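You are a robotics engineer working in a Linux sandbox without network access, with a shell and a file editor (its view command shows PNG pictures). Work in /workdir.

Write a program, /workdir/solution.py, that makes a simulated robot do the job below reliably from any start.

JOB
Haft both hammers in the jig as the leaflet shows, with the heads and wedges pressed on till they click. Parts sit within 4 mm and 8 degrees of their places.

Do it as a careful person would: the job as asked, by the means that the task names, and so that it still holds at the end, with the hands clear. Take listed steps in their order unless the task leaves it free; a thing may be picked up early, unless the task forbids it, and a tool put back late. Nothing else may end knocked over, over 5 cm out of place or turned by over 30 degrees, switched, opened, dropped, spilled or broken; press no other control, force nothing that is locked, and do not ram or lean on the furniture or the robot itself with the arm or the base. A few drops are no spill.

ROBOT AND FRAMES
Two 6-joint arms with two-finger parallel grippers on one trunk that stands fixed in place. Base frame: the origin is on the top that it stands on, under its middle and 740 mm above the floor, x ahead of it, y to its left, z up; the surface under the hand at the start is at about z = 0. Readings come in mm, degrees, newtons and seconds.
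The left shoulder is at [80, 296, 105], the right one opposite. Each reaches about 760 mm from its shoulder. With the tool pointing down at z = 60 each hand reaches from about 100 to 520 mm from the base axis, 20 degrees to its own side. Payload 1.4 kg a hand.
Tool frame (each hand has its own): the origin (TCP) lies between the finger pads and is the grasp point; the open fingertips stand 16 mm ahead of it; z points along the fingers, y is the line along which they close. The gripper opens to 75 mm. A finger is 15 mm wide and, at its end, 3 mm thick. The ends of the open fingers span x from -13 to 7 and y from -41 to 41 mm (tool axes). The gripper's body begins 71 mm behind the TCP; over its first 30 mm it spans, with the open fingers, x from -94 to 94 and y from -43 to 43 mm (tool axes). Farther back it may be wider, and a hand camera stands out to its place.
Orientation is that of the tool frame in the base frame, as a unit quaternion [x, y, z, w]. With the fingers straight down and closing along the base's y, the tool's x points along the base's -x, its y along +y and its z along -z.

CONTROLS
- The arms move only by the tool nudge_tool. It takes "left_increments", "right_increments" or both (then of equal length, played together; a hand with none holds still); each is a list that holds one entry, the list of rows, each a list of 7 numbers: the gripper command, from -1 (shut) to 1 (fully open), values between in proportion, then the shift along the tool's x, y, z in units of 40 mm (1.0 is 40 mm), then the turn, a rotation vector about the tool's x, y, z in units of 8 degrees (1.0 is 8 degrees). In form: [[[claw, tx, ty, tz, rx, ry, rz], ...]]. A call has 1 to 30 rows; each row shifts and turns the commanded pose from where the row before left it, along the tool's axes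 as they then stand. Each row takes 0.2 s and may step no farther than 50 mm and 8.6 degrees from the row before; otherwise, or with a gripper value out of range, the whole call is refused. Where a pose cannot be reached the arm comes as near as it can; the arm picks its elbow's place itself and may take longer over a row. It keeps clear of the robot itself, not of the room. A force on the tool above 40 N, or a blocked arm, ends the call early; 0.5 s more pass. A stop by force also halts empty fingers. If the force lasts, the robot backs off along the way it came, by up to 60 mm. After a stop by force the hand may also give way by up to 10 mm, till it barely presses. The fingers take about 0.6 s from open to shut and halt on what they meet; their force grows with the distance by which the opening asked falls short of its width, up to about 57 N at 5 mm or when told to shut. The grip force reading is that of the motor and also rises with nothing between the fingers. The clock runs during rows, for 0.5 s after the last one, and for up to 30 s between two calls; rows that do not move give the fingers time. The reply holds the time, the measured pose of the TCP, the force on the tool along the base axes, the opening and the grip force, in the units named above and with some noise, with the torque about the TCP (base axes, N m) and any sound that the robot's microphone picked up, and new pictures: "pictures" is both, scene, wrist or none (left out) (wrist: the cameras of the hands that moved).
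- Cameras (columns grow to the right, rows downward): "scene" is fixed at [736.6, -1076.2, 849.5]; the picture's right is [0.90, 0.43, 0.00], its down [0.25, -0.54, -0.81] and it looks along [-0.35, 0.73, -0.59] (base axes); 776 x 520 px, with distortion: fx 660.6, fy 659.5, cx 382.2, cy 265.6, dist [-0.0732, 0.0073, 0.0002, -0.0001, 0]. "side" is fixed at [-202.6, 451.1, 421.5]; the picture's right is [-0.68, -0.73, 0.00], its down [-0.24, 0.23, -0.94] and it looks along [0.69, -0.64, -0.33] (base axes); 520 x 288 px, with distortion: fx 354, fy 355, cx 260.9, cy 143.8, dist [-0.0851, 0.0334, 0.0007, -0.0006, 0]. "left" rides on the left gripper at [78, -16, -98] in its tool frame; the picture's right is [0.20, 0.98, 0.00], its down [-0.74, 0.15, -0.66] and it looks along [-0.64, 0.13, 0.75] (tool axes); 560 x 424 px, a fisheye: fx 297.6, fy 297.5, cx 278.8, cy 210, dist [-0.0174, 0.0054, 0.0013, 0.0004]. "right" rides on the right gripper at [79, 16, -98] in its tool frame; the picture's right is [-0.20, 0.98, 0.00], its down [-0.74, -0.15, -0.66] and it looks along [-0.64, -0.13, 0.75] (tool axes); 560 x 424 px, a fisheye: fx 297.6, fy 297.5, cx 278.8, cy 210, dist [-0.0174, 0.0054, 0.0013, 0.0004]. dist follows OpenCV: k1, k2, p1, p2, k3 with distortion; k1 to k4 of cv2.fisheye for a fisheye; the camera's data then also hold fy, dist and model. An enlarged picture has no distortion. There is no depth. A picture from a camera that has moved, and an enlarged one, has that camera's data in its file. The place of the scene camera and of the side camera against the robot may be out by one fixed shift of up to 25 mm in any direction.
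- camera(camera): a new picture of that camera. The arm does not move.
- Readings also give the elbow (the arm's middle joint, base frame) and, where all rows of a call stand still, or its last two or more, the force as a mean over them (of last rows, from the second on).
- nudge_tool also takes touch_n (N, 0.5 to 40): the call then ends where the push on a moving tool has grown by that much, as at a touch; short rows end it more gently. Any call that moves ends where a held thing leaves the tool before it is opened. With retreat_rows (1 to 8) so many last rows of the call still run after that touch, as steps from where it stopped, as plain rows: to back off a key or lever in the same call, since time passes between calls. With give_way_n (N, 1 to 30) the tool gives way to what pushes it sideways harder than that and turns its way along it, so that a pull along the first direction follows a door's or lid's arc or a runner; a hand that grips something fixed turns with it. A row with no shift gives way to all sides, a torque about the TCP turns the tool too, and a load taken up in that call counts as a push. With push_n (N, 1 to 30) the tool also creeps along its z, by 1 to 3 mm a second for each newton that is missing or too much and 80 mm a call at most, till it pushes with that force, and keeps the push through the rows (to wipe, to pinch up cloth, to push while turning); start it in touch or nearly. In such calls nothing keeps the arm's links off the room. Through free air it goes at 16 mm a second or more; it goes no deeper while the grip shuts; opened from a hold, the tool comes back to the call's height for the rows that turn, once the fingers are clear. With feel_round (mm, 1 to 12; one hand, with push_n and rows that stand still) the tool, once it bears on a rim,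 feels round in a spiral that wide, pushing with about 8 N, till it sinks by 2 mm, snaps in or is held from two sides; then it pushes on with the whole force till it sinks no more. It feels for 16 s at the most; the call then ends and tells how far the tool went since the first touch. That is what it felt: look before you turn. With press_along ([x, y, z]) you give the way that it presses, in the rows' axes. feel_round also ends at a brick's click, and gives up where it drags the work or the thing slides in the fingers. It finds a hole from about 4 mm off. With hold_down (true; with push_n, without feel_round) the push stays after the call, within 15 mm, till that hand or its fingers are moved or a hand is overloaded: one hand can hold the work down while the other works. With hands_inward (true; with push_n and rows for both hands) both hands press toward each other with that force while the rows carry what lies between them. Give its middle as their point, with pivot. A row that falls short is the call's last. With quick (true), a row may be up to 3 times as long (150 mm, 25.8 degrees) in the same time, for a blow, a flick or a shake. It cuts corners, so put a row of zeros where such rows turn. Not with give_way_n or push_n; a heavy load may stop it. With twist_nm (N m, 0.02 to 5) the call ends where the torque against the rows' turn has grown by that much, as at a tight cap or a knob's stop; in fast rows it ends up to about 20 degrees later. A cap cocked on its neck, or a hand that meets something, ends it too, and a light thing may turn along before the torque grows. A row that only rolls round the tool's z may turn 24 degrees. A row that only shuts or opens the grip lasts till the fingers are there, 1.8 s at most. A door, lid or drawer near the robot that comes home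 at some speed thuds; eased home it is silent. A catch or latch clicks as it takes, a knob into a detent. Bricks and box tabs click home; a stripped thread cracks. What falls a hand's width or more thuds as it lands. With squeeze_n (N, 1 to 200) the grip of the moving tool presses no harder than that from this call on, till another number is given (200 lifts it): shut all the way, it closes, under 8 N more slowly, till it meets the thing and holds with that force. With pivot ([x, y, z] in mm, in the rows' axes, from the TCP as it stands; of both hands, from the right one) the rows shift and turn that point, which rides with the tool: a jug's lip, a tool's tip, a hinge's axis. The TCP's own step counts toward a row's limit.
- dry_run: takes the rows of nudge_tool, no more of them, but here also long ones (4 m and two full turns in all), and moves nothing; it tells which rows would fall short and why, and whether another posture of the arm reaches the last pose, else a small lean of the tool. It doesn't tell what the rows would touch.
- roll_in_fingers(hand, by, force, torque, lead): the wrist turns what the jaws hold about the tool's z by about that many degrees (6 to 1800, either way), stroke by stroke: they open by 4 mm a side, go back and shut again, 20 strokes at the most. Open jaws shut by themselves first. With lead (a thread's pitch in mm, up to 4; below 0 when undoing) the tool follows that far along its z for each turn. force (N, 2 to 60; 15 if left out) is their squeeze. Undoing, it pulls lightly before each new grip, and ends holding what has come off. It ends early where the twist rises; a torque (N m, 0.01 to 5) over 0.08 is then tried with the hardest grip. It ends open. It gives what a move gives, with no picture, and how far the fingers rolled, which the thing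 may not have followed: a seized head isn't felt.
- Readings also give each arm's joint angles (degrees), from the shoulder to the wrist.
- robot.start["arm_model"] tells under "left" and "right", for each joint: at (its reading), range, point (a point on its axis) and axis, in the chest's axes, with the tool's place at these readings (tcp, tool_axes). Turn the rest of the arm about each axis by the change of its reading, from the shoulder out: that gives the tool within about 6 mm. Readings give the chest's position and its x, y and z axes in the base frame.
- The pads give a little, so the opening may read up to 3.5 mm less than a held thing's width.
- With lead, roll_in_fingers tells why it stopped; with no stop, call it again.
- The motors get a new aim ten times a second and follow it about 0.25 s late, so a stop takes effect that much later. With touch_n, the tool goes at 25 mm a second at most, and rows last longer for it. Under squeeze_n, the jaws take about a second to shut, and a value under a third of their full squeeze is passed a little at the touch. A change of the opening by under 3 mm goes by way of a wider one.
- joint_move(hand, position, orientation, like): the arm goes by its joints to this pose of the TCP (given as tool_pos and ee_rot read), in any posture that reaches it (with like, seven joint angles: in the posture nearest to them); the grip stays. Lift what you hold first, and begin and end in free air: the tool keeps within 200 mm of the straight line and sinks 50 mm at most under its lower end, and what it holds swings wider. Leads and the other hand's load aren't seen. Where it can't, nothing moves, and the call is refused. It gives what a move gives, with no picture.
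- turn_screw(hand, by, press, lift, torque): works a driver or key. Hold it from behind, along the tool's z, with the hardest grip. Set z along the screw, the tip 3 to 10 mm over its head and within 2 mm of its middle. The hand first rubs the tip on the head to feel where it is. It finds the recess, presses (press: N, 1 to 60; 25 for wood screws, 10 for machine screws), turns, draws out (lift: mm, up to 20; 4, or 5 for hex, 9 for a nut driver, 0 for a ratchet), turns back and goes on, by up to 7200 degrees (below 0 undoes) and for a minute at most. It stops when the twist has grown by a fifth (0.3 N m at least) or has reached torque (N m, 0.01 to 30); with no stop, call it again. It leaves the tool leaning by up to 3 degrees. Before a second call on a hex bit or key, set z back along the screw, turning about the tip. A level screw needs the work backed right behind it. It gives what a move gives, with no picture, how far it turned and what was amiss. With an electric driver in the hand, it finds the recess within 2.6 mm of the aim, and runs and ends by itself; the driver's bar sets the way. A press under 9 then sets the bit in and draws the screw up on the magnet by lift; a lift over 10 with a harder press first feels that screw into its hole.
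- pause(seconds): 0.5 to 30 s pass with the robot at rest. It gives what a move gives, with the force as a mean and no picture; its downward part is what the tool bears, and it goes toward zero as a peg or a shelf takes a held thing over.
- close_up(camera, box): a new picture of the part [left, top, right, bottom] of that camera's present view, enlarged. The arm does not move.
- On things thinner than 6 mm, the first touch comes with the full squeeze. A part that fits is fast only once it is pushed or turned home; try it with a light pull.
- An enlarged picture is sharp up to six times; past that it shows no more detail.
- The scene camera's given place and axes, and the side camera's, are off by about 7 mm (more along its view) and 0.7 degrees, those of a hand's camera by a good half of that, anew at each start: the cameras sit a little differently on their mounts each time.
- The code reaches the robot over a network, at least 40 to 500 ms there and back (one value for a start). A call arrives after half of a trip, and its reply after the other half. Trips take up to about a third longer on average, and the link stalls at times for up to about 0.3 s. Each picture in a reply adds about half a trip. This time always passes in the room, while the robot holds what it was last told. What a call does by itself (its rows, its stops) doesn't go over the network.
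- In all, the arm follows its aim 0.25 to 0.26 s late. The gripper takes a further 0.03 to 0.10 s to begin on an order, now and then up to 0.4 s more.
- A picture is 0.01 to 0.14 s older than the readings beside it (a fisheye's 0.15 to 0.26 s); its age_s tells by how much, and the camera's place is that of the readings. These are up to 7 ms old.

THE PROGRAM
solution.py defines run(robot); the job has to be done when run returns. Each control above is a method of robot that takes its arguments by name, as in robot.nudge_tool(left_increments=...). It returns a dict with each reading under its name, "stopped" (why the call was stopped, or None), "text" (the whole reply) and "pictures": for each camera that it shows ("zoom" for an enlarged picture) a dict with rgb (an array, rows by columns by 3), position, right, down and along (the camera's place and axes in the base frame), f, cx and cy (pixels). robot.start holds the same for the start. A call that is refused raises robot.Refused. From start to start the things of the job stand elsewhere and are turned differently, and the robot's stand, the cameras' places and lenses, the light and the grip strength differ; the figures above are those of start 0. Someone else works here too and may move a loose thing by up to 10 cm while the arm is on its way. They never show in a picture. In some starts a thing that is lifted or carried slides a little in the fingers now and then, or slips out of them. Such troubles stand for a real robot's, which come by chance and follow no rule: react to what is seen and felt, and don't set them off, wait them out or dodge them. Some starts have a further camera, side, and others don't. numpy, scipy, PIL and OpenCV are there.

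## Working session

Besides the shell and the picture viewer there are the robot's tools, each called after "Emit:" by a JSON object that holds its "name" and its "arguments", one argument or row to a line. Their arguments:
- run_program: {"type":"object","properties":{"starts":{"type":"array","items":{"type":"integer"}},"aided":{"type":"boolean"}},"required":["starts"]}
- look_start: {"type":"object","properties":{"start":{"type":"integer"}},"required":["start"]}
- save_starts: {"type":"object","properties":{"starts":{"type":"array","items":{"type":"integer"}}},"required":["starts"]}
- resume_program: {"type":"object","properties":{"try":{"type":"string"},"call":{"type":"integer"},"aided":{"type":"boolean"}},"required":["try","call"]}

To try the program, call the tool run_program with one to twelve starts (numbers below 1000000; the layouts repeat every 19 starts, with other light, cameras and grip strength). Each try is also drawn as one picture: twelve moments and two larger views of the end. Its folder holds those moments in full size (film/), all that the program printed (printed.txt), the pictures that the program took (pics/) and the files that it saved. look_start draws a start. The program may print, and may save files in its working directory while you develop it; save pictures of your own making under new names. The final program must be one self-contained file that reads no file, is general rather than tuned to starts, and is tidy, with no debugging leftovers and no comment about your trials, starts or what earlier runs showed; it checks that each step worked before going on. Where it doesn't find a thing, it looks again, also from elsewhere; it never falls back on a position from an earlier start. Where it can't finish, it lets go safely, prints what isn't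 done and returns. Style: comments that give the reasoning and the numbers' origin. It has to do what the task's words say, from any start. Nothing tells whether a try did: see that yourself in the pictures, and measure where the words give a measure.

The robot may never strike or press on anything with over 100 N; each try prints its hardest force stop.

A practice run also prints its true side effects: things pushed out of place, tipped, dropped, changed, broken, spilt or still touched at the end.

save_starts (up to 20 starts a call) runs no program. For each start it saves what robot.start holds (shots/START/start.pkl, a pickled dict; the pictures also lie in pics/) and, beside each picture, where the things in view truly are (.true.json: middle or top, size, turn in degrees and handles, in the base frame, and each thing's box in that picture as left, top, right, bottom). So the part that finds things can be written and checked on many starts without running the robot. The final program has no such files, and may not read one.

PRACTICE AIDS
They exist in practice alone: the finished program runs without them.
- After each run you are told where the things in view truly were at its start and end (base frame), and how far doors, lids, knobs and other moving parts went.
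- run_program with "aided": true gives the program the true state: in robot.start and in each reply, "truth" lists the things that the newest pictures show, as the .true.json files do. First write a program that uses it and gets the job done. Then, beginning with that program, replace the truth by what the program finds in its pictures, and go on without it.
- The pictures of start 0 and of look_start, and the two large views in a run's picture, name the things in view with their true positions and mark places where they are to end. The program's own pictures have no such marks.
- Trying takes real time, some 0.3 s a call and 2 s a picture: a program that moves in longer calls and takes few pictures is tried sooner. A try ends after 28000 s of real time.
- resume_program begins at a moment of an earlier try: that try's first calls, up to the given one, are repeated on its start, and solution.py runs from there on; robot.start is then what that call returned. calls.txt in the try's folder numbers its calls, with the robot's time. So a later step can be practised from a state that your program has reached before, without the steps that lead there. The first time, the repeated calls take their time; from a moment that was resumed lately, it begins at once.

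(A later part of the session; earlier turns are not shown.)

```bash
cd /workdir && ls && cmp solution.py old/sol_035.py && echo same && ls runs | tail -15 && ls runs/035_start131 && cat runs/035_start131/printed.txt
```

```text
__pycache__
b1.py
build.py
bundle.py
calib.pkl
d0.py
d1.py
d2.py
d3.py
d4.py
d5.py
d6.py
devtools.py
finger.pkl
gather.py
lay.py
lib.py
mkres.py
mock.py
models.py
mont.py
old
pics
plot.py
poses.pkl
rec.py
runs
shapes.pkl
shots
smoke.py
solution.py
src
start0
t2.py
t3.py
t4.py
t7.py
v
same
034_start121
034_start122
034_start99
035_start123
035_start124
035_start125
035_start126
035_start127
035_start128
035_start129
035_start130
035_start131
035_start132
035_start133
035_start134
calls.txt
film
film.png
pics
printed.txt
solution.py
Trouble with the cross pein head: it slipped out of the left hand.
Trouble with the cross pein head: the cross pein head is upside down.
Trouble with the cross pein head: it slipped out of the left hand.
Trouble with the cross pein head: not found: cross pein head.
Trouble with the cross pein head: not found: cross pein head.
Stopped: the cross pein head could not be put in its place.
Not done: narrow wedge, cross pein head, wide wedge.
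```

```bash
cd /workdir && wc -l src/* && cat src/60_bench.py
```

```text
    18 src/00_head.py
   136 src/10_geometry.py
    96 src/20_solids.py
    96 src/25_things.py
   212 src/30_vision.py
    82 src/40_belief.py
   228 src/50_arm.py
   243 src/60_bench.py
   275 src/70_sight.py
   409 src/80_job.py
   565 src/90_job.py
  2360 total


# ---------------------------------------------------------------------------
# The things on the bench, and keeping clear of them
# ---------------------------------------------------------------------------

def beads(start, end, radius, count):
    return np.c_[np.linspace(start, end, count), np.full(count, radius)]


class Balls:
    """Spheres (x, y, z, radius) that stand for an arm."""

    def __init__(self, balls):
        self.balls = balls

    def hides(self, eye, points, grow=0.0, beyond=None):
        rays, to = points - eye, self.balls[:, :3] - eye
        t = np.clip(rays @ to.T / (norm(rays) ** 2)[:, None], 0, 1)
        return (norm(t[..., None] * rays[:, None] - to) < self.balls[:, 3] + grow).any(1)


def moved(T, balls):
    return np.c_[apply(T, balls[:, :3]), balls[:, 3]]


def apart(a, b):
    return (norm(a[:, None, :3] - b[:, :3]) - a[:, None, 3] - b[:, 3]).min()


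# The arm's links at HOME, link by link, from pictures; the sizes of its base and of the
# plate under that are what the controller keeps the hand away from.
PLATE = beads((0, -90, 20), (0, 90, 20), 48, 7)
LINKS = [np.array([[0, 0, 20, 47], [0, 0, 50, 47], [20, 0, 105, 51.0]]),
         beads((20, 0, 160), (20, 0, 369), 38, 6),
         np.vstack([beads((70, 0, 425), (265, 0, 429), 38, 6), beads((60, 0, 379), (200, 0, 413), 38, 4)]),
         np.array([[265, 0, 385, 38], [315, 0, 355, 42.0]]),
         np.array([[265, 0, 355, 38.0]])]
POLE = beads((0, 0, 20), (0, 0, 320), 48, 7)
FOLDED = np.array([20, -40, 110, 78, 90, 0.0])      # hand drawn in and high, looking at the table


def hand_balls(side, opening):
    """The fingertips, and the rest of the hand with its camera, in the tool's frame."""
    rows = [(14, 5, -5, 2, 3), (7, 5, -11, 2.2, 3), (-1, 4, -17, 2.8, 3), (-11, 3, -24, 3.8, 4),
            (-22, 1, -32, 6, 4), (-35, -1, -43, 9, 4), (-48, -3, -60, 11, 4), (-62, -6, -86, 13.5, 5)]
    fingers = [beads((x0, s * (opening / 2 + r), z), (x1, s * (opening / 2 + r), z), r, n)
               for z, x0, x1, r, n in rows for s in (1, -1)]
    body = [beads((-6, y, -85), (-86, y, -85), 14, 4) for y in (-31, 0, 31)]
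    body += [beads((-44, 0, -115), (-44, 0, -140), 32, 2), [[-85, 0, -107, 22]],
             beads((5, 3 * side, -116), (62, 14 * side, -110), 8, 4), [[86, 18 * side, -107, 19]]]
    return np.vstack(fingers[:8]), np.vstack(fingers[8:] + body)


class Bench:
    """The arms, and the things that have been found."""

    def __init__(self, robot):
        self.robot, self.belief, self.things = robot, Belief(), []
        self.arms = [Arm(self, hand) for hand in ("left", "right")]
        self.racked = {hammer.wedge for hammer in HAMMERS}
        self.listen_for, self.clicked = None, set()
        self.site = None        # where the jig stood at first, which tells where the leaflet is

    def call(self, control, **arguments):
        """Calls the robot. A click that it hears is put down to the part being fitted."""
        try:
            reply = getattr(self.robot, control)(**arguments)
        except self.robot.Refused as refusal:
            raise Trouble(f"{control} was refused: {refusal}") from refusal
        if re.search("heard.*(snap|click)", reply["text"]):
            self.clicked.add(self.listen_for)
        return reply

    def put(self, name, value, error):
        self.belief.set(name, value, error)
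        if name not in self.things:
            self.things.append(name)

    def place(self, name):
        """A thing's pose. A held thing's unknown is its pose in the hand."""
        for arm in self.arms:
            if arm.held == name:
                return arm.tool() @ self.belief[name]
        return self.belief[name]

    def forget(self, names):
        self.things = [name for name in self.things if name not in names]

    def pocket(self, name):
        return self.place("rack") @ shift(HAMMER_OF[name].slot, 0, RACK_FLOOR)

    def place_wedges(self, names=None):
        for name in names or sorted(self.racked):
            self.put(name, lambda: self.pocket(name), spread([0.4, 0.4, 0.2, 1.5, 1.5, 2]))

    def ground(self, points):
        """The height of what a small thing would lie on at some points: table, jig or rack."""
        height = np.zeros(len(points))
        for name in {"jig", "rack"} & set(self.things):
            local = apply(inv(self.place(name)), points)[:, :2]
            for low, high in SHAPES[name].boxes:
                height = np.maximum(height, high[2] * ((low[:2] < local) & (local < high[:2])).all(1))
        return height

    def feet(self):
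        return np.vstack([POLE] + [moved(shift(*arm.foot), np.vstack([PLATE, LINKS[0]])) for arm in self.arms])

    def room_at(self, point, but):
        """How far a point is from the robot's feet, the leaflet and all things but one."""
        gaps = [norm(np.maximum(np.abs(apply(inv(self.place(name)), point) - box.mean(0)) - (box[1] - box[0]) / 2, 0))
                for name in self.things if name != but for box in SHAPES[name].boxes]
        return min(*gaps, self.to_leaflet([point])[0], apart(np.r_[point, 0][None], self.feet()))

    def links(self, arm, q):
        links = arm.stand() @ np.array(arm.links(q + arm.errors()))
        return [moved(L, balls) for L, balls in zip(links, LINKS)], links[5] @ arm.TOOL

    def balls(self, arm, q=None):
        links, tool = self.links(arm, arm.q if q is None else q)
        return np.vstack(links + [moved(tool, b) for b in hand_balls(arm.sign, arm.width)])

    def to_leaflet(self, points):
        """How far points are in front of the leaflet and the wall on which it leans. Its foot is
        155 mm behind the jig's middle, it slopes back by 35 degrees, and the wall is at 345 mm."""
        if self.site is None:
            return np.full(len(points), np.inf)
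        _, y, z = apply(inv(self.site), points).T
        return np.minimum((155 - y) * 0.82 + z * 0.57, 345 - y)

    def travel(self, arm, goal, pace=45.0):
        """Goes to joint angles by a clear way: a wide one at a good pace, a narrow one slowly."""
        if far(arm.goal, goal) < 1:
            return
        space = Space(self, arm)
        path = space.route(arm.goal, goal, 22)
        if not path:
            path, pace = space.route(arm.goal, goal, 9), pace / 2
        if not path:
            raise Trouble(f"no clear way for the {arm.hand} arm")
        legs = []
        for a, b in zip(path, path[1:]):        # each leg starts and ends gently, for the wrist's sake
            count = int(far(a, b) / pace) + 2
            legs += [a + (b - a) * (0.4 * s + 0.6 * np.sin(s * np.pi / 2) ** 2)
                     for s in np.arange(1, count + 1) / count]
        arm.trim = np.zeros(6)
        try:
            arm.follow(legs, 48, rest=2)
        except Barred as barred:
            arm.barred.append(barred.posture)
            raise


class Space:
    """How much room one arm has, with the things and the other arm where they are now.
    The fingertips and the load may come as near as they like to the things in touching,
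    which may also name the table, and to whatever is no higher than floor."""

    def __init__(self, bench, arm, touching=(), opening=None, load=None, without=(), floor=0.0):
        self.bench, self.arm, self.touches_table = bench, arm, "table" in touching
        self.tips, self.hand = hand_balls(arm.sign, max(arm.opening, arm.width) if opening is None else opening)
        self.load = np.zeros((0, 4))
        name, T = load or (arm.held, arm.held and bench.belief[arm.held])
        if name:
            low, high = SHAPES[name].corners.min(0), SHAPES[name].corners.max(0)
            half = np.eye(3)[np.argmax(high - low)] * np.max(high - low) / 2
            radius = np.sort(high - low)[1] * 0.6
            ends = (low + high) / 2 + np.outer([-1, 1], half - unit(half) * radius * 0.7)
            self.load = moved(T, beads(*ends, radius, int(2 * norm(half) / radius) + 1))
        boxes = [(inv(bench.place(other) @ shift(*box.mean(0))), (box[1] - box[0]) / 2,
                  other in touching or other not in STROKES and box[1, 2] <= floor)
                 for other in bench.things if other not in (name, arm.held, *without) for box in SHAPES[other].boxes]
        self.frames = np.array([box[0] for box in boxes]).reshape(-1, 4, 4)
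        self.halves = np.array([box[1] for box in boxes]).reshape(-1, 1, 3)
        self.touched = np.array([box[2] for box in boxes], bool)
        other, = (other for other in bench.arms if other is not arm)
        self.others = np.vstack([POLE, bench.balls(other), moved(shift(*other.foot), PLATE)])
        self.plate = moved(bench.belief[arm.hand, "foot"], PLATE)

    def clearance(self, q):
        links, tool = self.bench.links(self.arm, q)
        near, hand = moved(tool, np.vstack([self.tips, self.load])), moved(tool, self.hand)
        balls = np.vstack([near, hand, *links[2:], links[1][2:]])
        local = balls[:, :3] @ self.frames[:, :3, :3].transpose(0, 2, 1) + self.frames[:, None, :3, 3]
        gaps = norm(np.maximum(np.abs(local) - self.halves, 0)) - balls[:, 3]
        gaps[self.touched, :len(near)] = np.inf
        own = np.vstack([self.plate, *links[:2], links[2][:4]])
        return min(gaps.min(initial=np.inf),
                   (balls[:, 2] - balls[:, 3])[len(near) * self.touches_table:].min(),
                   (self.bench.to_leaflet(balls[:, :3]) - balls[:, 3])[len(self.tips) * self.touches_table:].min(),
                   apart(balls[len(self.tips) - 4:], self.others) - 15 - self.arm.shy,
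                   2 * (apart(np.vstack([near[len(self.tips) - 4:], hand]), own) - 1.5 - self.arm.shy),
                   *[far(q, barred) - 25 for barred in self.arm.barred])

    def slack(self, poses, gap_needed=5.0):
        """What the worst of some tool poses has to spare, in mm or in degrees of a joint."""
        solved = [self.arm.solve(T) for T in poses]
        least = min(room - 4 for _, room in solved)
        return least if least < 0 else min(least, *[self.clearance(q) - gap_needed for q, _ in solved])

    def route(self, start, goal, margin):
        """Postures that lead from start to goal with a margin to everything, which may shrink
        toward an end that has less. Two trees grow from the ends toward postures drawn at
        random and toward each other; the way on which they meet is then pulled straight."""
        arm, random = self.arm, np.random.default_rng(0)
        ends = [(q, self.clearance(q)) for q in (start, goal)]

        def reach(a, b):      # the clear part of the line from a to b
            line = list(np.linspace(a, b, int(far(a, b) / 15) + 2))
            return list(itertools.takewhile(lambda q: self.clearance(q) >= min(
                margin, *[room - 2 + margin / 150 * far(q, end) for end, room in ends]), line[1:])), len(line) - 1

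        def grow(tree, q):
            way = min(tree, key=lambda way: far(way[-1], q))
            steps, needed = reach(way[-1], q)
            tree.extend(way + [steps[k]] for k in range(len(steps) - 1, 0, -5))
            return way + steps[-1:], len(steps) == needed

        def straightened(path):
            line = [q for a, b in zip(path, path[1:]) for q in np.linspace(a, b, int(far(a, b) / 80) + 2)[1:]]
            out = path[:1]
            while line:
                last = next((k for k in range(len(line) - 1, 0, -1) if grow([[out[-1]]], line[k])[1]), 0)
                out, line = out + [line[last]], line[last + 1:]
            return out

        trees, paths = [[[start]], [[goal]]], []
        if grow(trees[0], goal)[1]:
            return [start, goal]
        for k in range(400):
            q = start + (goal - start) * random.uniform(-0.1, 1.1)
            q[1:] += (FOLDED - q)[1:] * np.clip(random.uniform(-1, 1.3), 0, 1)     # there is most room drawn in
            q += random.standard_normal(6) * random.uniform(5, 35)
            q = np.clip(q, arm.LOW + [6, 6, 20, 6, 12, 6], arm.HIGH - [6, 6, 6, 6, 12, 6])
            if np.abs(arm.inverse(arm.forward(q))[0] - q).max() > 1:      # the robot would take another posture
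                continue
            first, _ = grow(trees[k % 2], q)
            second, met = grow(trees[1 - k % 2], first[-1])
            if met:
                paths.append(straightened(straightened(first + second[-2::-1])[::-1])[::1 if k % 2 else -1])
            if len(paths) == 3 or paths and k > 60:
                return min(paths, key=lambda way: sum(map(far, way, way[1:])) + 100 * len(way))
        return None
```

View /workdir/runs/035_start131/film.png

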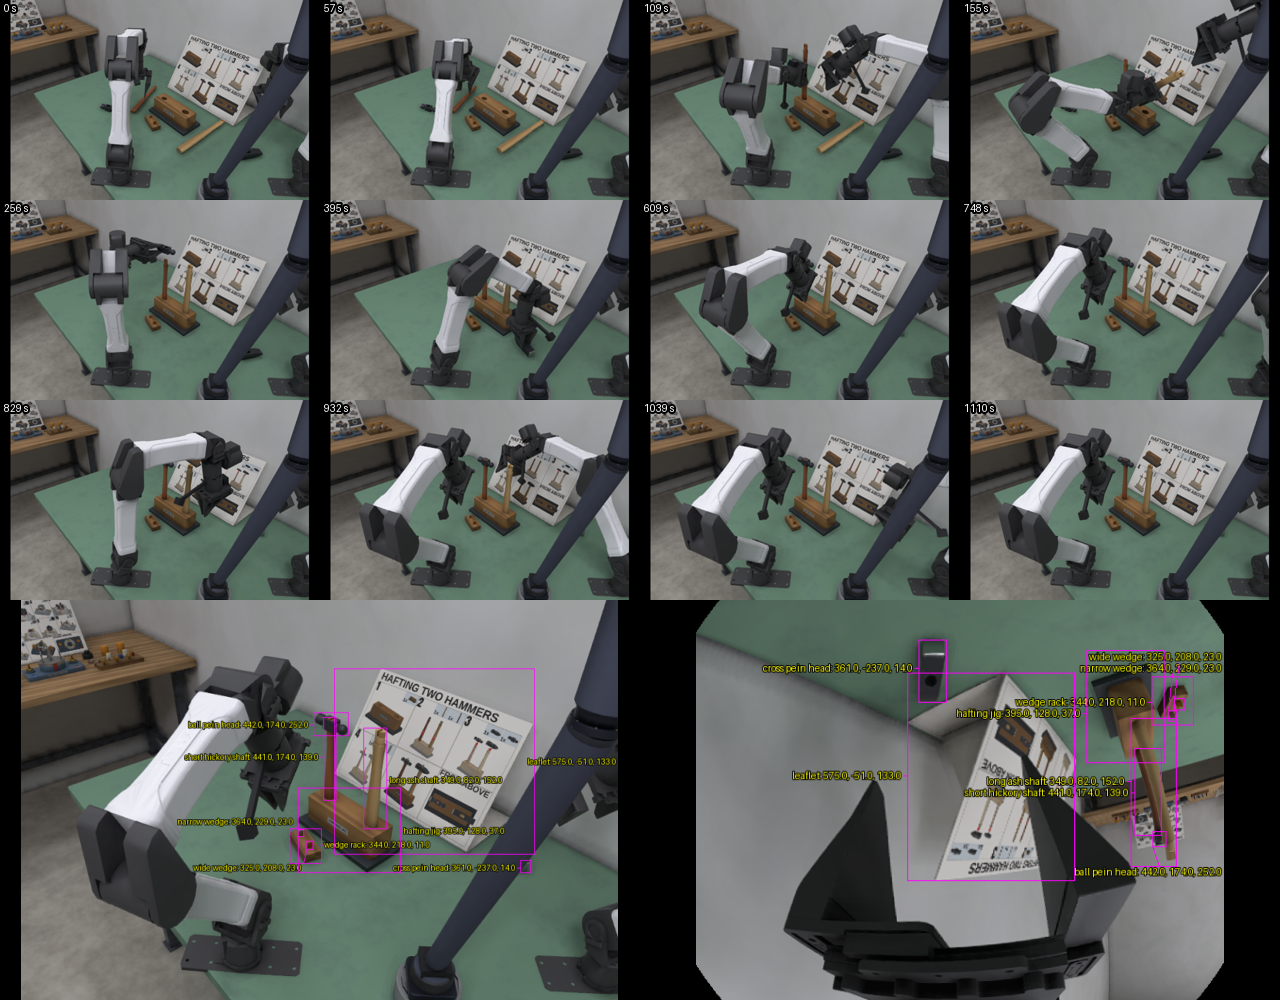

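```bash
cd /workdir && cat src/70_sight.py
```

```text
# ---------------------------------------------------------------------------
# Looking
# ---------------------------------------------------------------------------

LEVEL = turn(y=90)      # a level tool that points along x, with its camera below
SUNK = 5.0              # a fit that puts a thing deeper into the table than the camera can err is wrong


def on_floor(solid, T):
    """A solid, turned by T, that touches the table with its middle over the origin."""
    return shift(z=-apply(T, solid.corners - solid.middle)[:, 2].min()) @ T @ shift(*-solid.middle)


def lying_poses(name):
    """The ways a thing can lie on the table with its middle at the origin and its length along x."""
    turns = {"shaft": [turn(z=-90) @ turn(x=-90)], "head": [turn(), turn(x=-90)],
             "wedge": [turn(y=90), turn(x=90) @ turn(y=90)]}
    return [on_floor(SHAPES[name], T) for T in turns.get(name.split()[-1], [turn()])]


def ways_to_lie(names, spot, fallen, yaws=(0, 180)):
    """Guesses (name, pose) along a spot's x. A head that has fallen may also rest on a long edge."""
    def on_edge(name):
        return [on_floor(SHAPES[name], turn(x=roll)) for roll in (-45, 45) if fallen and "head" in name]

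    return [(name, spot @ turn(z=yaw) @ T) for name in names for T in lying_poses(name) + on_edge(name) for yaw in yaws]


def lowest(name, T):
    return apply(T, SHAPES[name].corners)[:, 2].min()


def on_table(name, T, mm, degrees):
    """The error of a pose that may be off along the table and about the upright."""
    frame = shift(*apply(T, SHAPES[name].middle))
    return spread([mm, mm, 0.4, 0.2, 0.2, degrees], inv(frame) @ T)


class Camera:
    """A hand's camera or the scene camera. Its true mounting is one of the unknowns."""

    def __init__(self, bench, name, arm=None):
        self.bench, self.belief, self.name, self.arm = bench, bench.belief, name, arm
        self.view = self.wide = View(bench.robot.start["pictures"][name])
        self.mat = None if arm else self.wide.mat       # at the start a hand may see little of the mat
        self.mount = inv(arm.forward(arm.q)) @ self.view.told if arm else self.view.told
        error = [2.5, 2.5, 5.5, 0.4, 0.4, 0.4] if arm else [14, 14, 18, 0.8, 0.8, 0.8]      # the data sheet's
        self.belief.set((name, "mount"), self.mount, spread(error))

    def pose(self):
        mount = self.belief[self.name, "mount"]
        return self.arm.tool() @ mount if self.arm else mount

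    def faces(self, point):
        return self.wide.covers(self.wide.project(apply(inv(self.pose()), point)), -40)

    def shoot(self, points=None):
        """Takes a picture, enlarged around some points (base frame) if they are given."""
        size = self.wide.size - 1
        pixels = [0 * size, size] if points is None else self.wide.project(apply(inv(self.pose()), points))
        low, high = np.clip([np.min(pixels, axis=0) - 8, np.max(pixels, axis=0) + 8], 0, size)
        share = max(*(high - low) / size, 1 / 6)
        if share > 0.7:
            picture = self.bench.call("camera", camera=self.name)["pictures"][self.name]
        else:
            middle = np.clip((low + high) / 2, share * size / 2, size - share * size / 2)
            box = np.r_[middle - share * size / 2, middle + share * size / 2].astype(int).tolist()
            picture = self.bench.call("close_up", camera=self.name, box=box)["pictures"]["zoom"]
        self.view = View(picture, self.mat)
        self.mat = self.view.mat
        if self.arm:
            self.arm.is_at(self.arm.inverse(self.view.told @ inv(self.mount))[0])

    def screens(self, but=()):
        """All that may hide something from this camera, with its pose in the camera's frame."""
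        bench, screens = self.bench, []
        for arm in bench.arms:
            tool = arm.tool()
            screens += [(FINGERS[side], tool @ shift(y=side * arm.width / 2), 1.0) for side in FINGERS]
            screens.append((PALM, tool, 2.0))
            if arm is not self.arm:
                balls = bench.balls(arm)
                screens.append((Balls(balls[balls[:, 3] >= 14]), np.eye(4), 0.0))
        screens += [(SHAPES[name], bench.place(name), 0.5) for name in bench.things if name not in but]
        return [(solid, inv(self.pose()) @ T, margin) for solid, T, margin in screens]

    def fit(self, solid, place, error=0.0, screens=()):
        """Fits a solid, expected at place() and with some more error, to the latest picture."""
        def seen():
            return inv(self.pose()) @ place()

        T, J = self.belief.rates(seen)
        # No fit is better than the shapes are known; that tells most along the line of sight.
        sight = inv(T)[:3, 3] - solid.middle
        floor = spread([0.1] * 3 + [0.1 + 8 / solid.radius] * 3, shift(*-solid.middle))
        floor[:3, :3] += np.outer(sight, sight) * (0.002 + 0.15 / solid.radius) ** 2
        fits = []
        for seed in range(3):       # a wide search may catch on the wrong edges
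            fits.append(Fit(self.view, solid, T, J @ self.belief.cov @ J.T + error + floor, screens, seed))
            if fits[-1].share > 0.88 or not fits[-1].searched:
                break
        fit = max(fits, key=Fit.merit)
        if CUT in solid.material:       # a shaft's oval outline misleads by degrees as to its turn; its slot does not
            floor[5, 5] += (1 if fit.marks >= 12 else 20) ** 2
        fit.floor = floor
        return fit

    def learn(self, place, fit):
        self.belief.learn(lambda: inv(self.pose()) @ place(), fit, fit.floor)

    def see_fingers(self):
        """The open fingers show where on the hand the camera truly sits."""
        fit = self.fit(OPEN_FINGERS, self.arm.tool, screens=[(PALM, inv(self.pose()) @ self.arm.tool(), 2.0)])
        if fit.share > 0.6:
            self.learn(self.arm.tool, fit)

    def see(self, name, wider=(), least=0.6):
        """Looks for a thing where it is believed to be, and with each of the wider errors if
        that fits better. Returns whether it was found; None if it is out of view."""
        def place():
            return self.bench.place(name)

        screens, best = self.screens([name]), None
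        for error in (0.0, *wider):
            fit = self.fit(SHAPES[name], place, error, screens)
            if best is None or (fit.share > best[0].share + 0.05 and fit.merit() > best[0].merit()
                                and lowest(name, place() @ step(fit.x)) > -SUNK):
                best = fit, error
            if best[0].share > 0.93:
                break
        fit, error = best
        if fit.share < least or fit.found < 20:
            return None if fit.edges.count < 35 else False
        self.belief.loosen(name, error)
        self.learn(place, fit)
        return True

    def sees_rolled(self, name):
        """Whether a head, which looks much alike from all sides, fits better when rolled about its length."""
        error, screens = spread([3, 3, 3, 1, 3, 3]), self.screens([name])
        shares = [self.fit(SHAPES[name], lambda: self.bench.place(name) @ turn(x=roll), error, screens).share
                  for roll in (0, 45, 90, 135)]
        return max(shares) > shares[0] + 0.08

    def leaning(self, name, T):
        """The further error of a pose on the table if the thing leans on something: it
        is then tilted, and nearer along the line of sight. None if there is nothing to lean on."""
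        middle = SHAPES[name].middle
        if self.bench.room_at(apply(T, middle), name) > SHAPES[name].radius + 10:
            return None
        sight = unit(apply(inv(T), self.pose()[:3, 3]) - middle)
        error = spread([0, 0, 0, 12, 12, 12], shift(*-middle))
        error[:3, :3] += np.outer(sight, sight) * 25 ** 2
        return error

    def convinces(self, name, T, fit, leans):
        """Many a corner looks rather like a wedge, so that has to fit all round. Of other things,
        the less there is to see, the better it has to fit. A stretch of the jig's black plate
        looks like part of a head. Nothing can lie in the table, the jig or the rack."""
        found, least = (60, 0.89) if "wedge" in name else (40, 0.72 if fit.found > 85 else 0.8)
        if fit.share < least + 0.04 * leans or fit.found < found or "head" in name and fit.own() < 55:
            return False
        placed = T @ step(fit.x)
        ground = self.bench.ground(apply(placed, [SHAPES[name].middle]))[0]
        return (-lowest(name, placed) if leans else ground - lowest(name, T)) < 2 * SUNK

    def choose(self, guesses, fallen):
        """Of some guesses (name, pose on the table), takes the one that fits best, if any does."""
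        screens = self.screens([name for name, _ in guesses])
        for leans in range(1 + fallen):
            best = 0, None
            for name, T in guesses:
                more = self.leaning(name, T) if leans else 0.0
                if more is None:
                    continue
                fit = self.fit(SHAPES[name], lambda: T, on_table(name, T, 9, 6) + more, screens)
                if fit.share > best[0] and self.convinces(name, T, fit, leans):
                    best = fit.share, (name, T, more, fit)
            if best[1]:
                name, T, more, fit = best[1]
                self.bench.put(name, T, on_table(name, T, 200, 30) + more)     # the guess came from this picture
                self.learn(lambda: self.bench.place(name), fit)
                return name
        return None

    def spots(self, name):
        """Where on the table a thing may lie, by colour alone: poses at which points inside
        it show its material and points around it do not. The best come first."""
        bench, solid, lying, eye = self.bench, SHAPES[name], lying_poses(name)[0], self.pose()
        corners = apply(lying, solid.corners[-40:] if name == "jig" else solid.corners)
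        half, middle = np.ptp(corners, axis=0) / 2, (corners.min(0) + corners.max(0)) / 2
        like = self.view.mask(STEEL if "head" in name else SHINY if "wedge" in name else WOOD)
        pitch = min(7, 0.6 * half[1])
        centres = np.mgrid[-60:760:pitch, -760:760:pitch, 0:1].reshape(3, -1).T
        centres[:, 2] = middle[2] + bench.ground(centres) * ("wedge" in name)

        def read(points):
            pixels = self.view.project(apply(inv(eye), points))
            index = np.clip(np.rint(pixels), 0, self.view.size - 1).astype(int)
            return np.where(self.view.covers(pixels), like[index[..., 1], index[..., 0]], 0.4)

        slant = norm(centres[:, :2] - eye[:2, 3]) / np.maximum(eye[2, 3] - centres[:, 2], 1)
        keep = np.flatnonzero((read(centres) > 0.6) & (slant < 2.6) & (bench.to_leaflet(centres) > 0))
        for other, T, margin in self.screens([name]) + [(Balls(bench.feet()), inv(eye), 0.0)]:
            start, points = inv(T)[:3, 3], apply(inv(eye @ T), centres[keep])
            keep = keep[~other.hides(start, points, margin + half[2] / 4,
                                     2 * points - start if "head" in name else None)]
        if not len(keep):
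            return []
        keep = keep[::len(keep) // 3000 + 1]
        centres, blur = centres[keep], half[2] * slant[keep] + pitch
        inner = np.array([[x, y, 0] for x in np.linspace(-0.85, 0.85, 7) for y in (-0.4, 0.4)]) * half
        ring = np.array([[x, y, 0] for x in np.linspace(-0.8, 0.8, 5) for y in (-1, 1)] + [[-1, 0, 0], [1, 0, 0]] * 2)
        outer = ring * half + np.trunc(ring) * blur[:, None, None]
        yaws = np.arange(0, 180, min(400 / half[0], 12))
        scores = np.array([read(centres[:, None] + apply(turn(z=yaw), inner)).mean(1)
                           - read(centres[:, None] + apply(turn(z=yaw), outer)).mean(1) for yaw in yaws])
        found = []
        while len(found) < (5 if "wedge" in name else 3) and scores.max() > 0.55:
            yaw, at = np.unravel_index(scores.argmax(), scores.shape)
            found.append(shift(*centres[at] - middle[2] * UP) @ turn(z=yaws[yaw]))
            scores[:, norm(centres - centres[at]) < max(0.7 * half[0], 35)] = 0
        return found

    def find(self, wanted, fallen=False):
        """Searches a new picture for things that lie on the table, and enlarges each likely
        spot to tell which thing it is and which way round. Returns the names found."""
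        bench, found, tried = self.bench, [], []
        self.shoot()
        for name, spot in [(name, spot) for name in wanted for spot in self.spots(name)]:
            kind = name.split()[-1]
            if name in found or any(other == kind and norm(p - spot[:3, 3]) < 30 for other, p in tried):
                continue
            tried.append((kind, spot[:3, 3]))
            alike = [other for other in wanted if other.endswith(kind) and other not in found]
            self.shoot(apply(spot @ lying_poses(name)[0], SHAPES[name].corners * 1.15))
            if kind == "shaft":     # against the mat, hickory reads about 0.62 red and ash 0.43
                red = self.tint(apply(spot, np.linspace((-80, 0, 12), (80, 0, 12), 17)))[0]
                alike = [other for other in alike if ("hickory" in other) == (red > 0.53)]
            guesses = ways_to_lie(alike, spot, fallen)
            if kind == "wedge":     # it may also stand on its thick end
                guesses += [(name, spot @ turn(z=yaw) @ on_floor(SHAPES[name], turn(x=180)))
                            for yaw in range(0, 180, 30)]
            if kind in ("jig", "rack"):     # alike from both sides: the front faces the robot, or the way it did
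                back = bench.place(name)[:3, 1] if name in self.belief.slots else spot[:3, 3]
                guesses = [max(guesses, key=lambda guess: guess[1][:3, 1] @ back)]
            found.append(self.choose(guesses, fallen and name in STROKES))
            if found[-1] and kind == "head":        # the right side up may have caught on wrong edges at first
                T = bench.place(found[-1]) @ shift(*SHAPES[found[-1]].middle)
                spot = shift(*T[:2, 3]) @ turn(z=heading(T[:3, 0]))
                self.choose(ways_to_lie(found[-1:], spot, fallen, [0]), fallen)
            if found[-1] == "rack":
                self.tell_ends()
                bench.place_wedges()
        return [name for name in found if name]

    def tint(self, points):
        """The middling tints, against the mat, at some points in the latest picture."""
        pixels = self.view.project(apply(inv(self.pose()), points))
        return np.median(tints(self.view.colours(pixels)), axis=0) - self.mat

    def tell_ends(self):
        """The rack looks the same from both ends, but the wide wedge's top is brass."""
        bench, top = self.bench, np.array([[0, y, RACK_FLOOR + WEDGE_LENGTH] for y in np.linspace(-3, 3, 5)])
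        narrow, wide = [self.tint(apply(bench.place("rack") @ shift(hammer.slot), top))[1] for hammer in HAMMERS]
        if narrow > wide and len(bench.racked) == 2:
            bench.put("rack", lambda: bench.place("rack") @ turn(z=180), 0.0)

    def aimed(self, target, azimuth, elevation, distance, roll=0.0):
        """The tool pose from which the camera sees a point in the free part of its picture,
        which is 20 degrees from the tool's z toward the fingers."""
        sight = shift(*target) @ turn(z=azimuth) @ turn(y=elevation) @ LEVEL @ shift(z=-distance)
        return sight @ turn(z=roll) @ turn(y=20) @ shift(*-self.mount[:3, 3])
```

```bash
cd /workdir && cat src/80_job.py
```

```text
# ---------------------------------------------------------------------------
# Finding, taking and laying down
# ---------------------------------------------------------------------------

FORWARD = turn(z=90) @ LEVEL        # a level tool that points along y, closing along x
HOVER = 40.0    # from how far off a grasp is begun
ROLL = 10.0     # by how many degrees an oval shaft may roll between the pads


def hover(name):
    """A wedge needs less, and there is little room for the hand's camera behind the rack."""
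    return 22.0 if "wedge" in name else HOVER


def gape(name):
    """By how much the jaws open wider than what they are to take. The rack may stand close to the jig."""
    return 15.0 if "wedge" in name or name == "rack" else 22.0


def best_of(options, slack):
    """Of (cost, option) pairs, the best one that is possible: each mm or degree by which
    slack(option) falls short of 10 adds one to its cost."""
    best, least = None, np.inf
    for cost, option in sorted(options, key=lambda pair: pair[0]):
        if cost >= least:
            break
        spare = slack(option)
        if spare >= 0 and cost + max(10 - spare, 0) < least:
            best, least = option, cost + max(10 - spare, 0)
    return best


def raised(T, by):
    return shift(z=by) @ T


def tip_at(T, tilt=0.0):
    """The tool pose with the fingertips' leading corner at T, the tool pitched about it."""
    return T @ turn(y=tilt) @ shift(6 * np.sign(tilt), 0, -16)


def around(point, size):
    return point + size * np.array(list(itertools.product((-0.7, 0.7), (-0.7, 0.7), (-1, 1))))


def squared(name, T):
    """A thing's pose T in the tool's frame, once the jaws have centred it and turned it true."""
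    axis, long = np.argmax(np.abs(T[1, :3])), np.argmax(np.ptp(SHAPES[name].corners, axis=0))
    normal = T[:3, axis] * np.sign(T[1, axis])
    twist = unit(np.cross(normal, (0, 1, 0))) * angle_between(normal, np.array([0, 1.0, 0]))
    x, y, z = apply(T, np.where(np.arange(3) == long, inv(T)[:3, 3], SHAPES[name].middle))
    return shift(x, 0, z) @ turn(*twist) @ shift(-x, -y, -z) @ T


class Hands:
    """One arm works; the other one, the helper, lends its camera."""

    def __init__(self, robot):
        self.bench = bench = Bench(robot)
        self.belief = bench.belief
        self.cameras = {arm: Camera(bench, arm.hand, arm) for arm in bench.arms}
        self.scene, self.scene_is_true = Camera(bench, "scene"), False
        self.main, self.attempt = bench.arms[0], 0
        self.work_with(self.main)

    def work_with(self, arm):
        self.arm, self.helper = sorted(self.bench.arms, key=lambda other: other is not arm)
        self.eye, self.side_eye = self.cameras[self.arm], self.cameras[self.helper]

    def go(self, arm, T):
        q, room = arm.solve(T)
        if room < 0:
            raise Trouble(f"the {arm.hand} arm cannot reach there")
        self.bench.travel(arm, q)

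    def look_at(self, camera, target, azimuth=0, elevation=50, distance=250, roll=0, past=()):
        """Takes a hand's camera to about such a view of a point, clear of the things named
        in past. The azimuth counts from the line from the arm's foot."""
        arm, space = camera.arm, Space(self.bench, camera.arm)
        azimuth += heading(target - arm.foot)

        def slack(view):
            T = camera.aimed(target, *view)
            for name in past:
                back = inv(self.bench.place(name))
                if SHAPES[name].hides(apply(back @ T, camera.mount[:3, 3]), apply(back, [target]), 14).any():
                    return -1
            return space.slack([T], 25)

        view = best_of([(abs(a) / 3 + abs(e) / 3 + abs(d) / 12 + abs(r) / 6,
                         (azimuth + a, elevation + e, distance + d, roll + r))
                        for a in (0, -10, 10, -20, 20, -32, 32, -45, 45) for e in (0, -12, 12, -24, 24)
                        for d in (0, -45, 50, 110, 190) for r in (0, -35, 35)], slack)
        if view:
            self.go(arm, camera.aimed(target, *view))
        return bool(view)

    def watch(self, names, point, size, cameras=None, least=0.6):
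        """Looks closely at the things around a point, and returns those seen. It takes two
        views to tell depth, so the scene camera stands in for a hand's that misses something.
        What is held may have slid along the pads."""
        seen, whole = set(), 0
        for camera in cameras or [self.eye, self.side_eye] + [self.scene] * self.scene_is_true:
            if whole < 2 and camera.faces(point):
                camera.shoot(around(point, size))
                found = {name for name in names if camera.see(
                    name, [spread([5, 0.3, 5, 3, 6, 0.7], self.belief[name])] * (name == self.arm.held), least)}
                seen, whole = seen | found, whole + ({names[0], names[-1]} <= found)
        return seen

    def spot_jig(self):
        """With both hands drawn in, clear of everything, looks about for the jig."""
        for swing, arm in itertools.product((FOLDED[0], 50, -10, 75, -35), self.bench.arms):
            arm.follow([np.r_[swing, FOLDED[1:]]], rest=2)
            if self.cameras[arm].find(["jig"]) or self.scene.find(["jig"]):
                return
        raise Lost("the jig was not found")

    def find_jig(self):
        """The arm nearer to the jig is the main one. Views of the jig then tell where the scene
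        camera truly is and, from several postures, the joints' errors."""
        bench = self.bench
        for arm, camera in self.cameras.items():        # back first: the leaflet may be close ahead
            arm.follow([np.r_[arm.q[0], -15, 100, 75, 90, 0], np.r_[arm.q[0], FOLDED[1:]], FOLDED], rest=2)
            camera.shoot()
            camera.see_fingers()
        self.spot_jig()
        bench.site = bench.place("jig")
        middle = apply(bench.site, (0, 0, 40))
        self.main = min(bench.arms, key=lambda arm: norm(arm.foot - middle))
        self.work_with(self.main)
        self.scene.shoot(around(middle, 200))
        self.scene_is_true = bool(self.scene.see("jig", least=0.7))
        views = [(self.eye, view)
                 for view in ((0, 50, 280, 0), (-25, 45, 260, -70), (25, 45, 260, 70), (0, 22, 260, 0))]
        views += [(self.side_eye, view) for view in ((0, 40, 330, 50), (0, 30, 330, -40))]
        for camera, view in views:
            if self.look_at(camera, middle, *view):
                camera.shoot()
                camera.see("jig")
        bench.site = bench.place("jig")

    def find(self, wanted, lost_at=None):
        """Sweeps the table till the wanted things are found: where one was lost, around
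        the jig, then all that the arms can reach. The scene camera follows each sweep."""
        bench, fallen = self.bench, lost_at is not None
        bench.forget(wanted)

        def missing():
            return [name for name in wanted if name not in bench.things]

        def rings(centre, radii, angles):
            return [centre + apply(turn(z=angle), (r, 0, 0)) for r in radii for angle in angles]

        by_jig = apply(bench.site, [(0, -130, 0), (220, -20, 0), (-220, -20, 0), (330, -60, 0), (-330, -60, 0),
                                    (0, -220, 0), (-250, -170, 0), (250, -170, 0), (320, 90, 0), (-320, 90, 0),
                                    (0, 100, 0)])
        sweeps = [(self.eye, 55, [lost_at * [1, 1, 0]])] if fallen else []
        sweeps += [(self.eye, 55, by_jig), (self.side_eye, 50, by_jig)]
        sweeps += [(camera, 55, rings(camera.arm.foot, (450, 240), range(-80, 81, 40)))
                   for camera in (self.eye, self.side_eye)]
        sweeps += [(self.eye, 35, by_jig)]
        for camera, elevation, targets in sweeps:
            bench.travel(self.helper if camera is self.eye else self.arm, FOLDED)
            for target in targets:
                if missing() and self.look_at(camera, target, 0, elevation, 320):
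                    camera.find(missing(), fallen)
            if missing() and self.scene_is_true:
                self.scene.find(missing(), fallen)
            if not missing():
                return
        raise Lost(f"not found: {', '.join(missing())}")

    def room_to_take(self, name, width):
        """A function that tells the slack for a grasp of the thing at some pose."""
        bench = self.bench
        floor = RACK_TOP if name in bench.racked else lowest(name, bench.place(name)) + SUNK
        space = Space(bench, self.arm, ["table"], width + gape(name), without=[name], floor=floor)
        return lambda T: space.slack([T, raised(T, hover(name))], 3 if "wedge" in name else 5)

    def confirm(self, name):
        """Checks that a thing still is where it was, since someone else works here too. From
        some sides a thing shows poorly, so less is asked once it has been searched for anew."""
        before = self.bench.place(name)
        self.eye.shoot(apply(before, SHAPES[name].corners))
        wider, leaning = [on_table(name, before, 4, 4)], self.eye.leaning(name, before)
        if name in STROKES and name not in self.bench.racked:
            wider.append(on_table(name, before, 8, 6) + (0 if leaning is None else leaning / 4))
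        if not self.eye.see(name, wider, 0.7 + 0.05 * ("wedge" in name) - 0.1 * (self.attempt > 0)):
            raise Trouble(f"the {name} is not where it was")
        if "head" in name and self.eye.sees_rolled(name):
            raise Trouble(f"the {name} lies on another side")

    def touch_down(self, T):
        """Sets the fingertips on whatever they meet within 5 mm of the pose T, without pressing."""
        arm, tips = self.arm, (0, 0, 16)
        q = arm.solve(T)[0]
        down = arm.plumb(q, tips)
        arm.straight(arm.tool(q - 7 * down), 10)
        arm.settle(arm.tool(q - 6 * down), tips, (1.2, 1.2, 1.5, 1.5, 1.5, 1.5), 4)
        arm.follow([arm.goal + down * depth for depth in (3, 6, 8, 10)], 10, rest=1)
        arm.relax()

    def seize(self, name, grasp, width, away=UP):
        """Grips a thing. grasp is the tool's pose in the thing's frame; the hand comes from away."""
        bench, arm = self.bench, self.arm

        def off(by):
            return shift(*by * away) @ bench.place(name) @ grasp

        arm.opening = width + gape(name)
        self.go(arm, off(hover(name)))
        for thing in ["rack"] * (name in bench.racked) + [name]:
            self.confirm(thing)
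        arm.straight(off(hover(name) - 10))
        if "wedge" in name and bench.place(name)[2, 2] < 0.5:       # lying, it is only 4 mm high
            self.touch_down(off(0))
        else:
            arm.straight(off(1), 10)
            arm.settle(off(0), (0, 0, 12), (1.5, 1.5, 1.2, 1.5, 1.5, 1.5), 4)
        if norm(gap(off(0), arm.tool())[:3]) > 6:
            raise Trouble(f"something is in the way of the fingers at the {name}")
        in_hand = squared(name, inv(arm.tool()) @ bench.place(name))
        arm.grip(0)
        if not 0.6 * width - 1 < arm.width < width + 2:       # the pads give, and a shaft tapers
            raise Trouble(f"the jaws did not close on the {name}")
        arm.held = name
        bench.racked.discard(name)
        bench.put(name, in_hand, spread([1.5, 0.2, 1.5, 1.5, 2, 0.7], in_hand)
                  + spread([0] * 5 + [0.7 * ROLL * ("shaft" in name)]))

    def take(self, name, grasp, width):
        self.seize(name, grasp, width)
        self.arm.straight(raised(self.arm.tool(self.arm.goal), hover(name)), 10, rest=2)
        self.look_in_hand()

    def look_in_hand(self):
        name = self.arm.held
        self.watch([name], apply(self.bench.place(name), SHAPES[name].middle), SHAPES[name].radius, [self.eye])

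    def let_go(self, wider):
        arm = self.arm
        arm.unload()
        arm.opening = min(arm.width + 1.5 + wider, 75)
        arm.follow([arm.q], rest=3)

    def lay_down(self, where, wider):
        """Lets go of the held thing at a pose on the table, or as near as the fingertips allow."""
        arm, name = self.arm, self.arm.held
        self.go(arm, raised(where @ inv(self.belief[name]), HOVER))
        self.look_in_hand()
        T = where @ inv(self.belief[name])
        T = raised(T, max(0, 2 - apply(T, [(x, y * arm.width, 16) for x in (-6, 6) for y in (-0.5, 0.5)])[:, 2].min()))
        arm.straight(raised(T, 4), 10)
        arm.settle(T, apply(self.belief[name], SHAPES[name].middle), (3, 3, 1, 2, 2, 2), 3)
        self.let_go(wider)

    def free_spots(self, near):
        """Poses on the table within easy reach, at a cost that grows with the way from a point."""
        foot, from_jig = self.main.foot, inv(self.bench.site)
        points = [foot + apply(turn(z=a), (r, 0, 0)) for r in (230, 270, 310, 350, 400) for a in range(-80, 81, 10)]
        return [(norm(p - near) / 60 + abs(norm(p - foot) - 310) / 30, shift(*p) @ turn(z=yaw))
                for p in points if p[0] > 130 and abs(p[1]) < 560 and apply(from_jig, p)[1] < 70
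                for yaw in range(0, 360, 30)]

    def put_aside(self):
        """Lays the held thing on any free spot, any way up that the hand can manage."""
        arm, name = self.arm, self.arm.held
        space, to_tool = Space(self.bench, arm, ["table"], arm.width + gape(name)), inv(self.belief[name])
        ways = [(abs(pitch) / 3 + bool(roll),
                 on_floor(SHAPES[name], turn(y=pitch) @ turn(x=roll) @ lying_poses(name)[0]))
                for roll in (0, 90, 180, 270) for pitch in (0, -15, 15, -30, 30)]
        options = [(cost + more, spot @ way) for cost, spot in self.free_spots(arm.tool()[:3, 3]) for more, way in ways]
        where = best_of(options, lambda T: space.slack([T @ to_tool, raised(T @ to_tool, HOVER)], 8))
        if where is None:
            raise Trouble(f"there is no room to lay the {name} down")
        self.lay_down(where, gape(name))

    def with_either_arm(self, plan):
        """What plan() comes to for the main arm or, failing that, for the other one."""
        way = plan()
        if way is None:
            self.work_with(self.helper)
            self.bench.travel(self.helper, FOLDED)
            way = plan()
        return way

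    def move(self, name, grasps, width, then, side=0, topple=0):
        """Takes a thing by the best of some grasps and lays it, rolled by side degrees from how
        it lies as a rule, on a free spot where then(its pose) leaves slack. With topple (1 or
        -1) it gets there by a quarter roll that way: it is set on an edge at 57 degrees, well
        past the 45 at which a square block tips over."""
        bench, lying = self.bench, self.bench.place(name)
        release, rest = [on_floor(SHAPES[name], turn(x=roll) @ lying_poses(name)[0])
                         for roll in (side - 33 * topple, side)]
        rest = shift(y=-15 * topple) @ rest
        wider, leave = (1.5, shift(z=-HOVER)) if topple else (gape(name), np.eye(4))
        spots = self.free_spots(lying[:3, 3])

        def plan():
            to_take, left = self.room_to_take(name, width), grasps
            for _ in range(6):
                grasp = best_of(left, lambda grasp: to_take(lying @ grasp))
                if grasp is None:
                    return None
                left = [pair for pair in left if norm(gap(pair[1], grasp)[3:]) > 12]
                in_hand = squared(name, inv(grasp))
                space = Space(bench, self.arm, ["table"], width + wider, (name, in_hand))

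                def slack(spot):
                    T = spot @ release @ inv(in_hand)
                    room = space.slack([T, T @ leave, raised(T, HOVER)], 8)
                    return room if room < 0 else min(room, then(spot @ rest))

                spot = best_of(spots, slack)
                if spot is not None:
                    return grasp, spot

        way = self.with_either_arm(plan)
        if way is None:
            raise Awkward(f"neither arm can take the {name} as it lies")
        self.take(name, way[0], width)
        self.lay_down(way[1] @ release, wider)
        self.arm.straight(self.arm.tool() @ leave if topple else raised(self.arm.tool(), HOVER), 6)
        bench.put(name, way[1] @ rest, on_table(name, way[1] @ rest, 4, 4))
        self.work_with(self.main)
        bench.travel(self.helper, FOLDED)

    def sweep(self, name):
        """Pushes a thing along with the shut fingertips, toward where there is most room. That
        gets it out of a corner or off a ledge, and tips over a wedge or a head that stands on
        an edge. Returns whether there was room for it."""
        bench, solid, T = self.bench, SHAPES[name], self.bench.place(name)
        middle = apply(T, solid.middle)
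        floor = bench.ground(middle[None])[0]
        tipping = T[:3, 0] * [1, 1, 0] if "wedge" in name else np.cross(UP, T[:3, 0]) * 2 * T[2, 1] * T[2, 2]
        strokes = []
        for yaw, aside in itertools.product(range(0, 360, 15), (0, -0.35, 0.35)):
            frame = shift(*middle[:2], floor) @ turn(z=yaw) @ shift(aside * solid.radius)
            behind = apply(inv(frame) @ T, solid.corners)[:, 1].min()
            ends = frame @ shift(y=behind - 11), frame @ shift(y=behind + 45)
            if bench.ground(ends[0][None, :3, 3])[0] != floor:
                continue
            reached = apply(frame, (0, 50, 10))
            cost = (8 * abs(aside) + 10 * (norm(tipping) - abs(frame[:3, 1] @ tipping))
                    - min(bench.room_at(reached, name), 50) / 2 + abs(norm(reached - self.main.foot) - 310) / 10)
            strokes += [(cost + abs(tilt) / 4, [tip_at(end @ turn(z=flip) @ DOWN, tilt) for end in ends])
                        for flip in (0, 180) for tilt in (0, -20, 20, -40, 40)]

        def plan():
            space = Space(bench, self.arm, ["table"], 4, without=[name], floor=floor)
            return best_of(strokes, lambda ends: space.slack(
                [raised(between(*ends, share), height) for share in (0, 0.5, 1) for height in (0, HOVER)], 2))

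        way = self.with_either_arm(plan)
        if way is None:
            self.work_with(self.main)
            return False
        arm = self.arm
        arm.opening = 4
        self.go(arm, raised(way[0], HOVER))
        self.touch_down(way[0])
        arm.straight(raised(way[1], arm.tool()[2, 3] - way[0][2, 3] - 1), 6)
        arm.straight(raised(way[1], HOVER))
        bench.put(name, shift(*0.8 * (way[1] - way[0])[:3, 3]) @ T, on_table(name, T, 20, 20))
        self.work_with(self.main)
        return True

    def slide_rack(self, spots, then=lambda T: 10):
        """Moves the rack, just clear of the table, to the best of some spots that leaves slack."""
        bench, arm, start = self.bench, self.arm, self.bench.place("rack")
        bench.forget(bench.racked)
        to_take = self.room_to_take("rack", 40)
        grasps = [(abs(tilt) / 10 + abs(x) / 5, shift(x) @ turn(z=yaw) @ tip_at(shift(z=5) @ DOWN, tilt))
                  for x in (0, -26, 26) for yaw in (0, 180) for tilt in (0, -20, 20, -35, 35)]
        grasps = [(cost, grasp) for cost, grasp in grasps if to_take(start @ grasp) >= 0]

        def on_the_way(spot, grasp):
            room = to_take(spot @ grasp)
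            if room < 0:
                return room
            way = [between(start @ grasp, spot @ grasp, share) for share in np.linspace(0.2, 1, 9)]
            return min(room, Space(bench, arm, ["table"], 40, ("rack", inv(grasp))).slack(way) + 5)

        def grasp_for(spot):
            return best_of(grasps, lambda grasp: on_the_way(spot, grasp))

        def slack(spot):
            room = then(spot)
            grasp = None if room < 0 else grasp_for(spot)
            return -1 if grasp is None else min(room, on_the_way(spot, grasp))

        spot = best_of(spots, slack)
        try:
            if spot is None:
                raise Trouble("there is no better place for the rack")
            grasp = grasp_for(spot)
            self.seize("rack", grasp, 40)
            for T in (raised(start, 6), raised(spot, 6), raised(spot, 2)):
                arm.straight(T @ inv(self.belief["rack"]))
            arm.settle(spot @ inv(self.belief["rack"]), (0, 0, 12), (2, 2, 1, 2, 2, 2), 3)
            self.let_go(gape("rack"))
            arm.straight(raised(arm.tool(), HOVER))
            bench.put("rack", spot, on_table("rack", spot, 3, 3))
            self.confirm("rack")
        finally:
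            bench.place_wedges()
```

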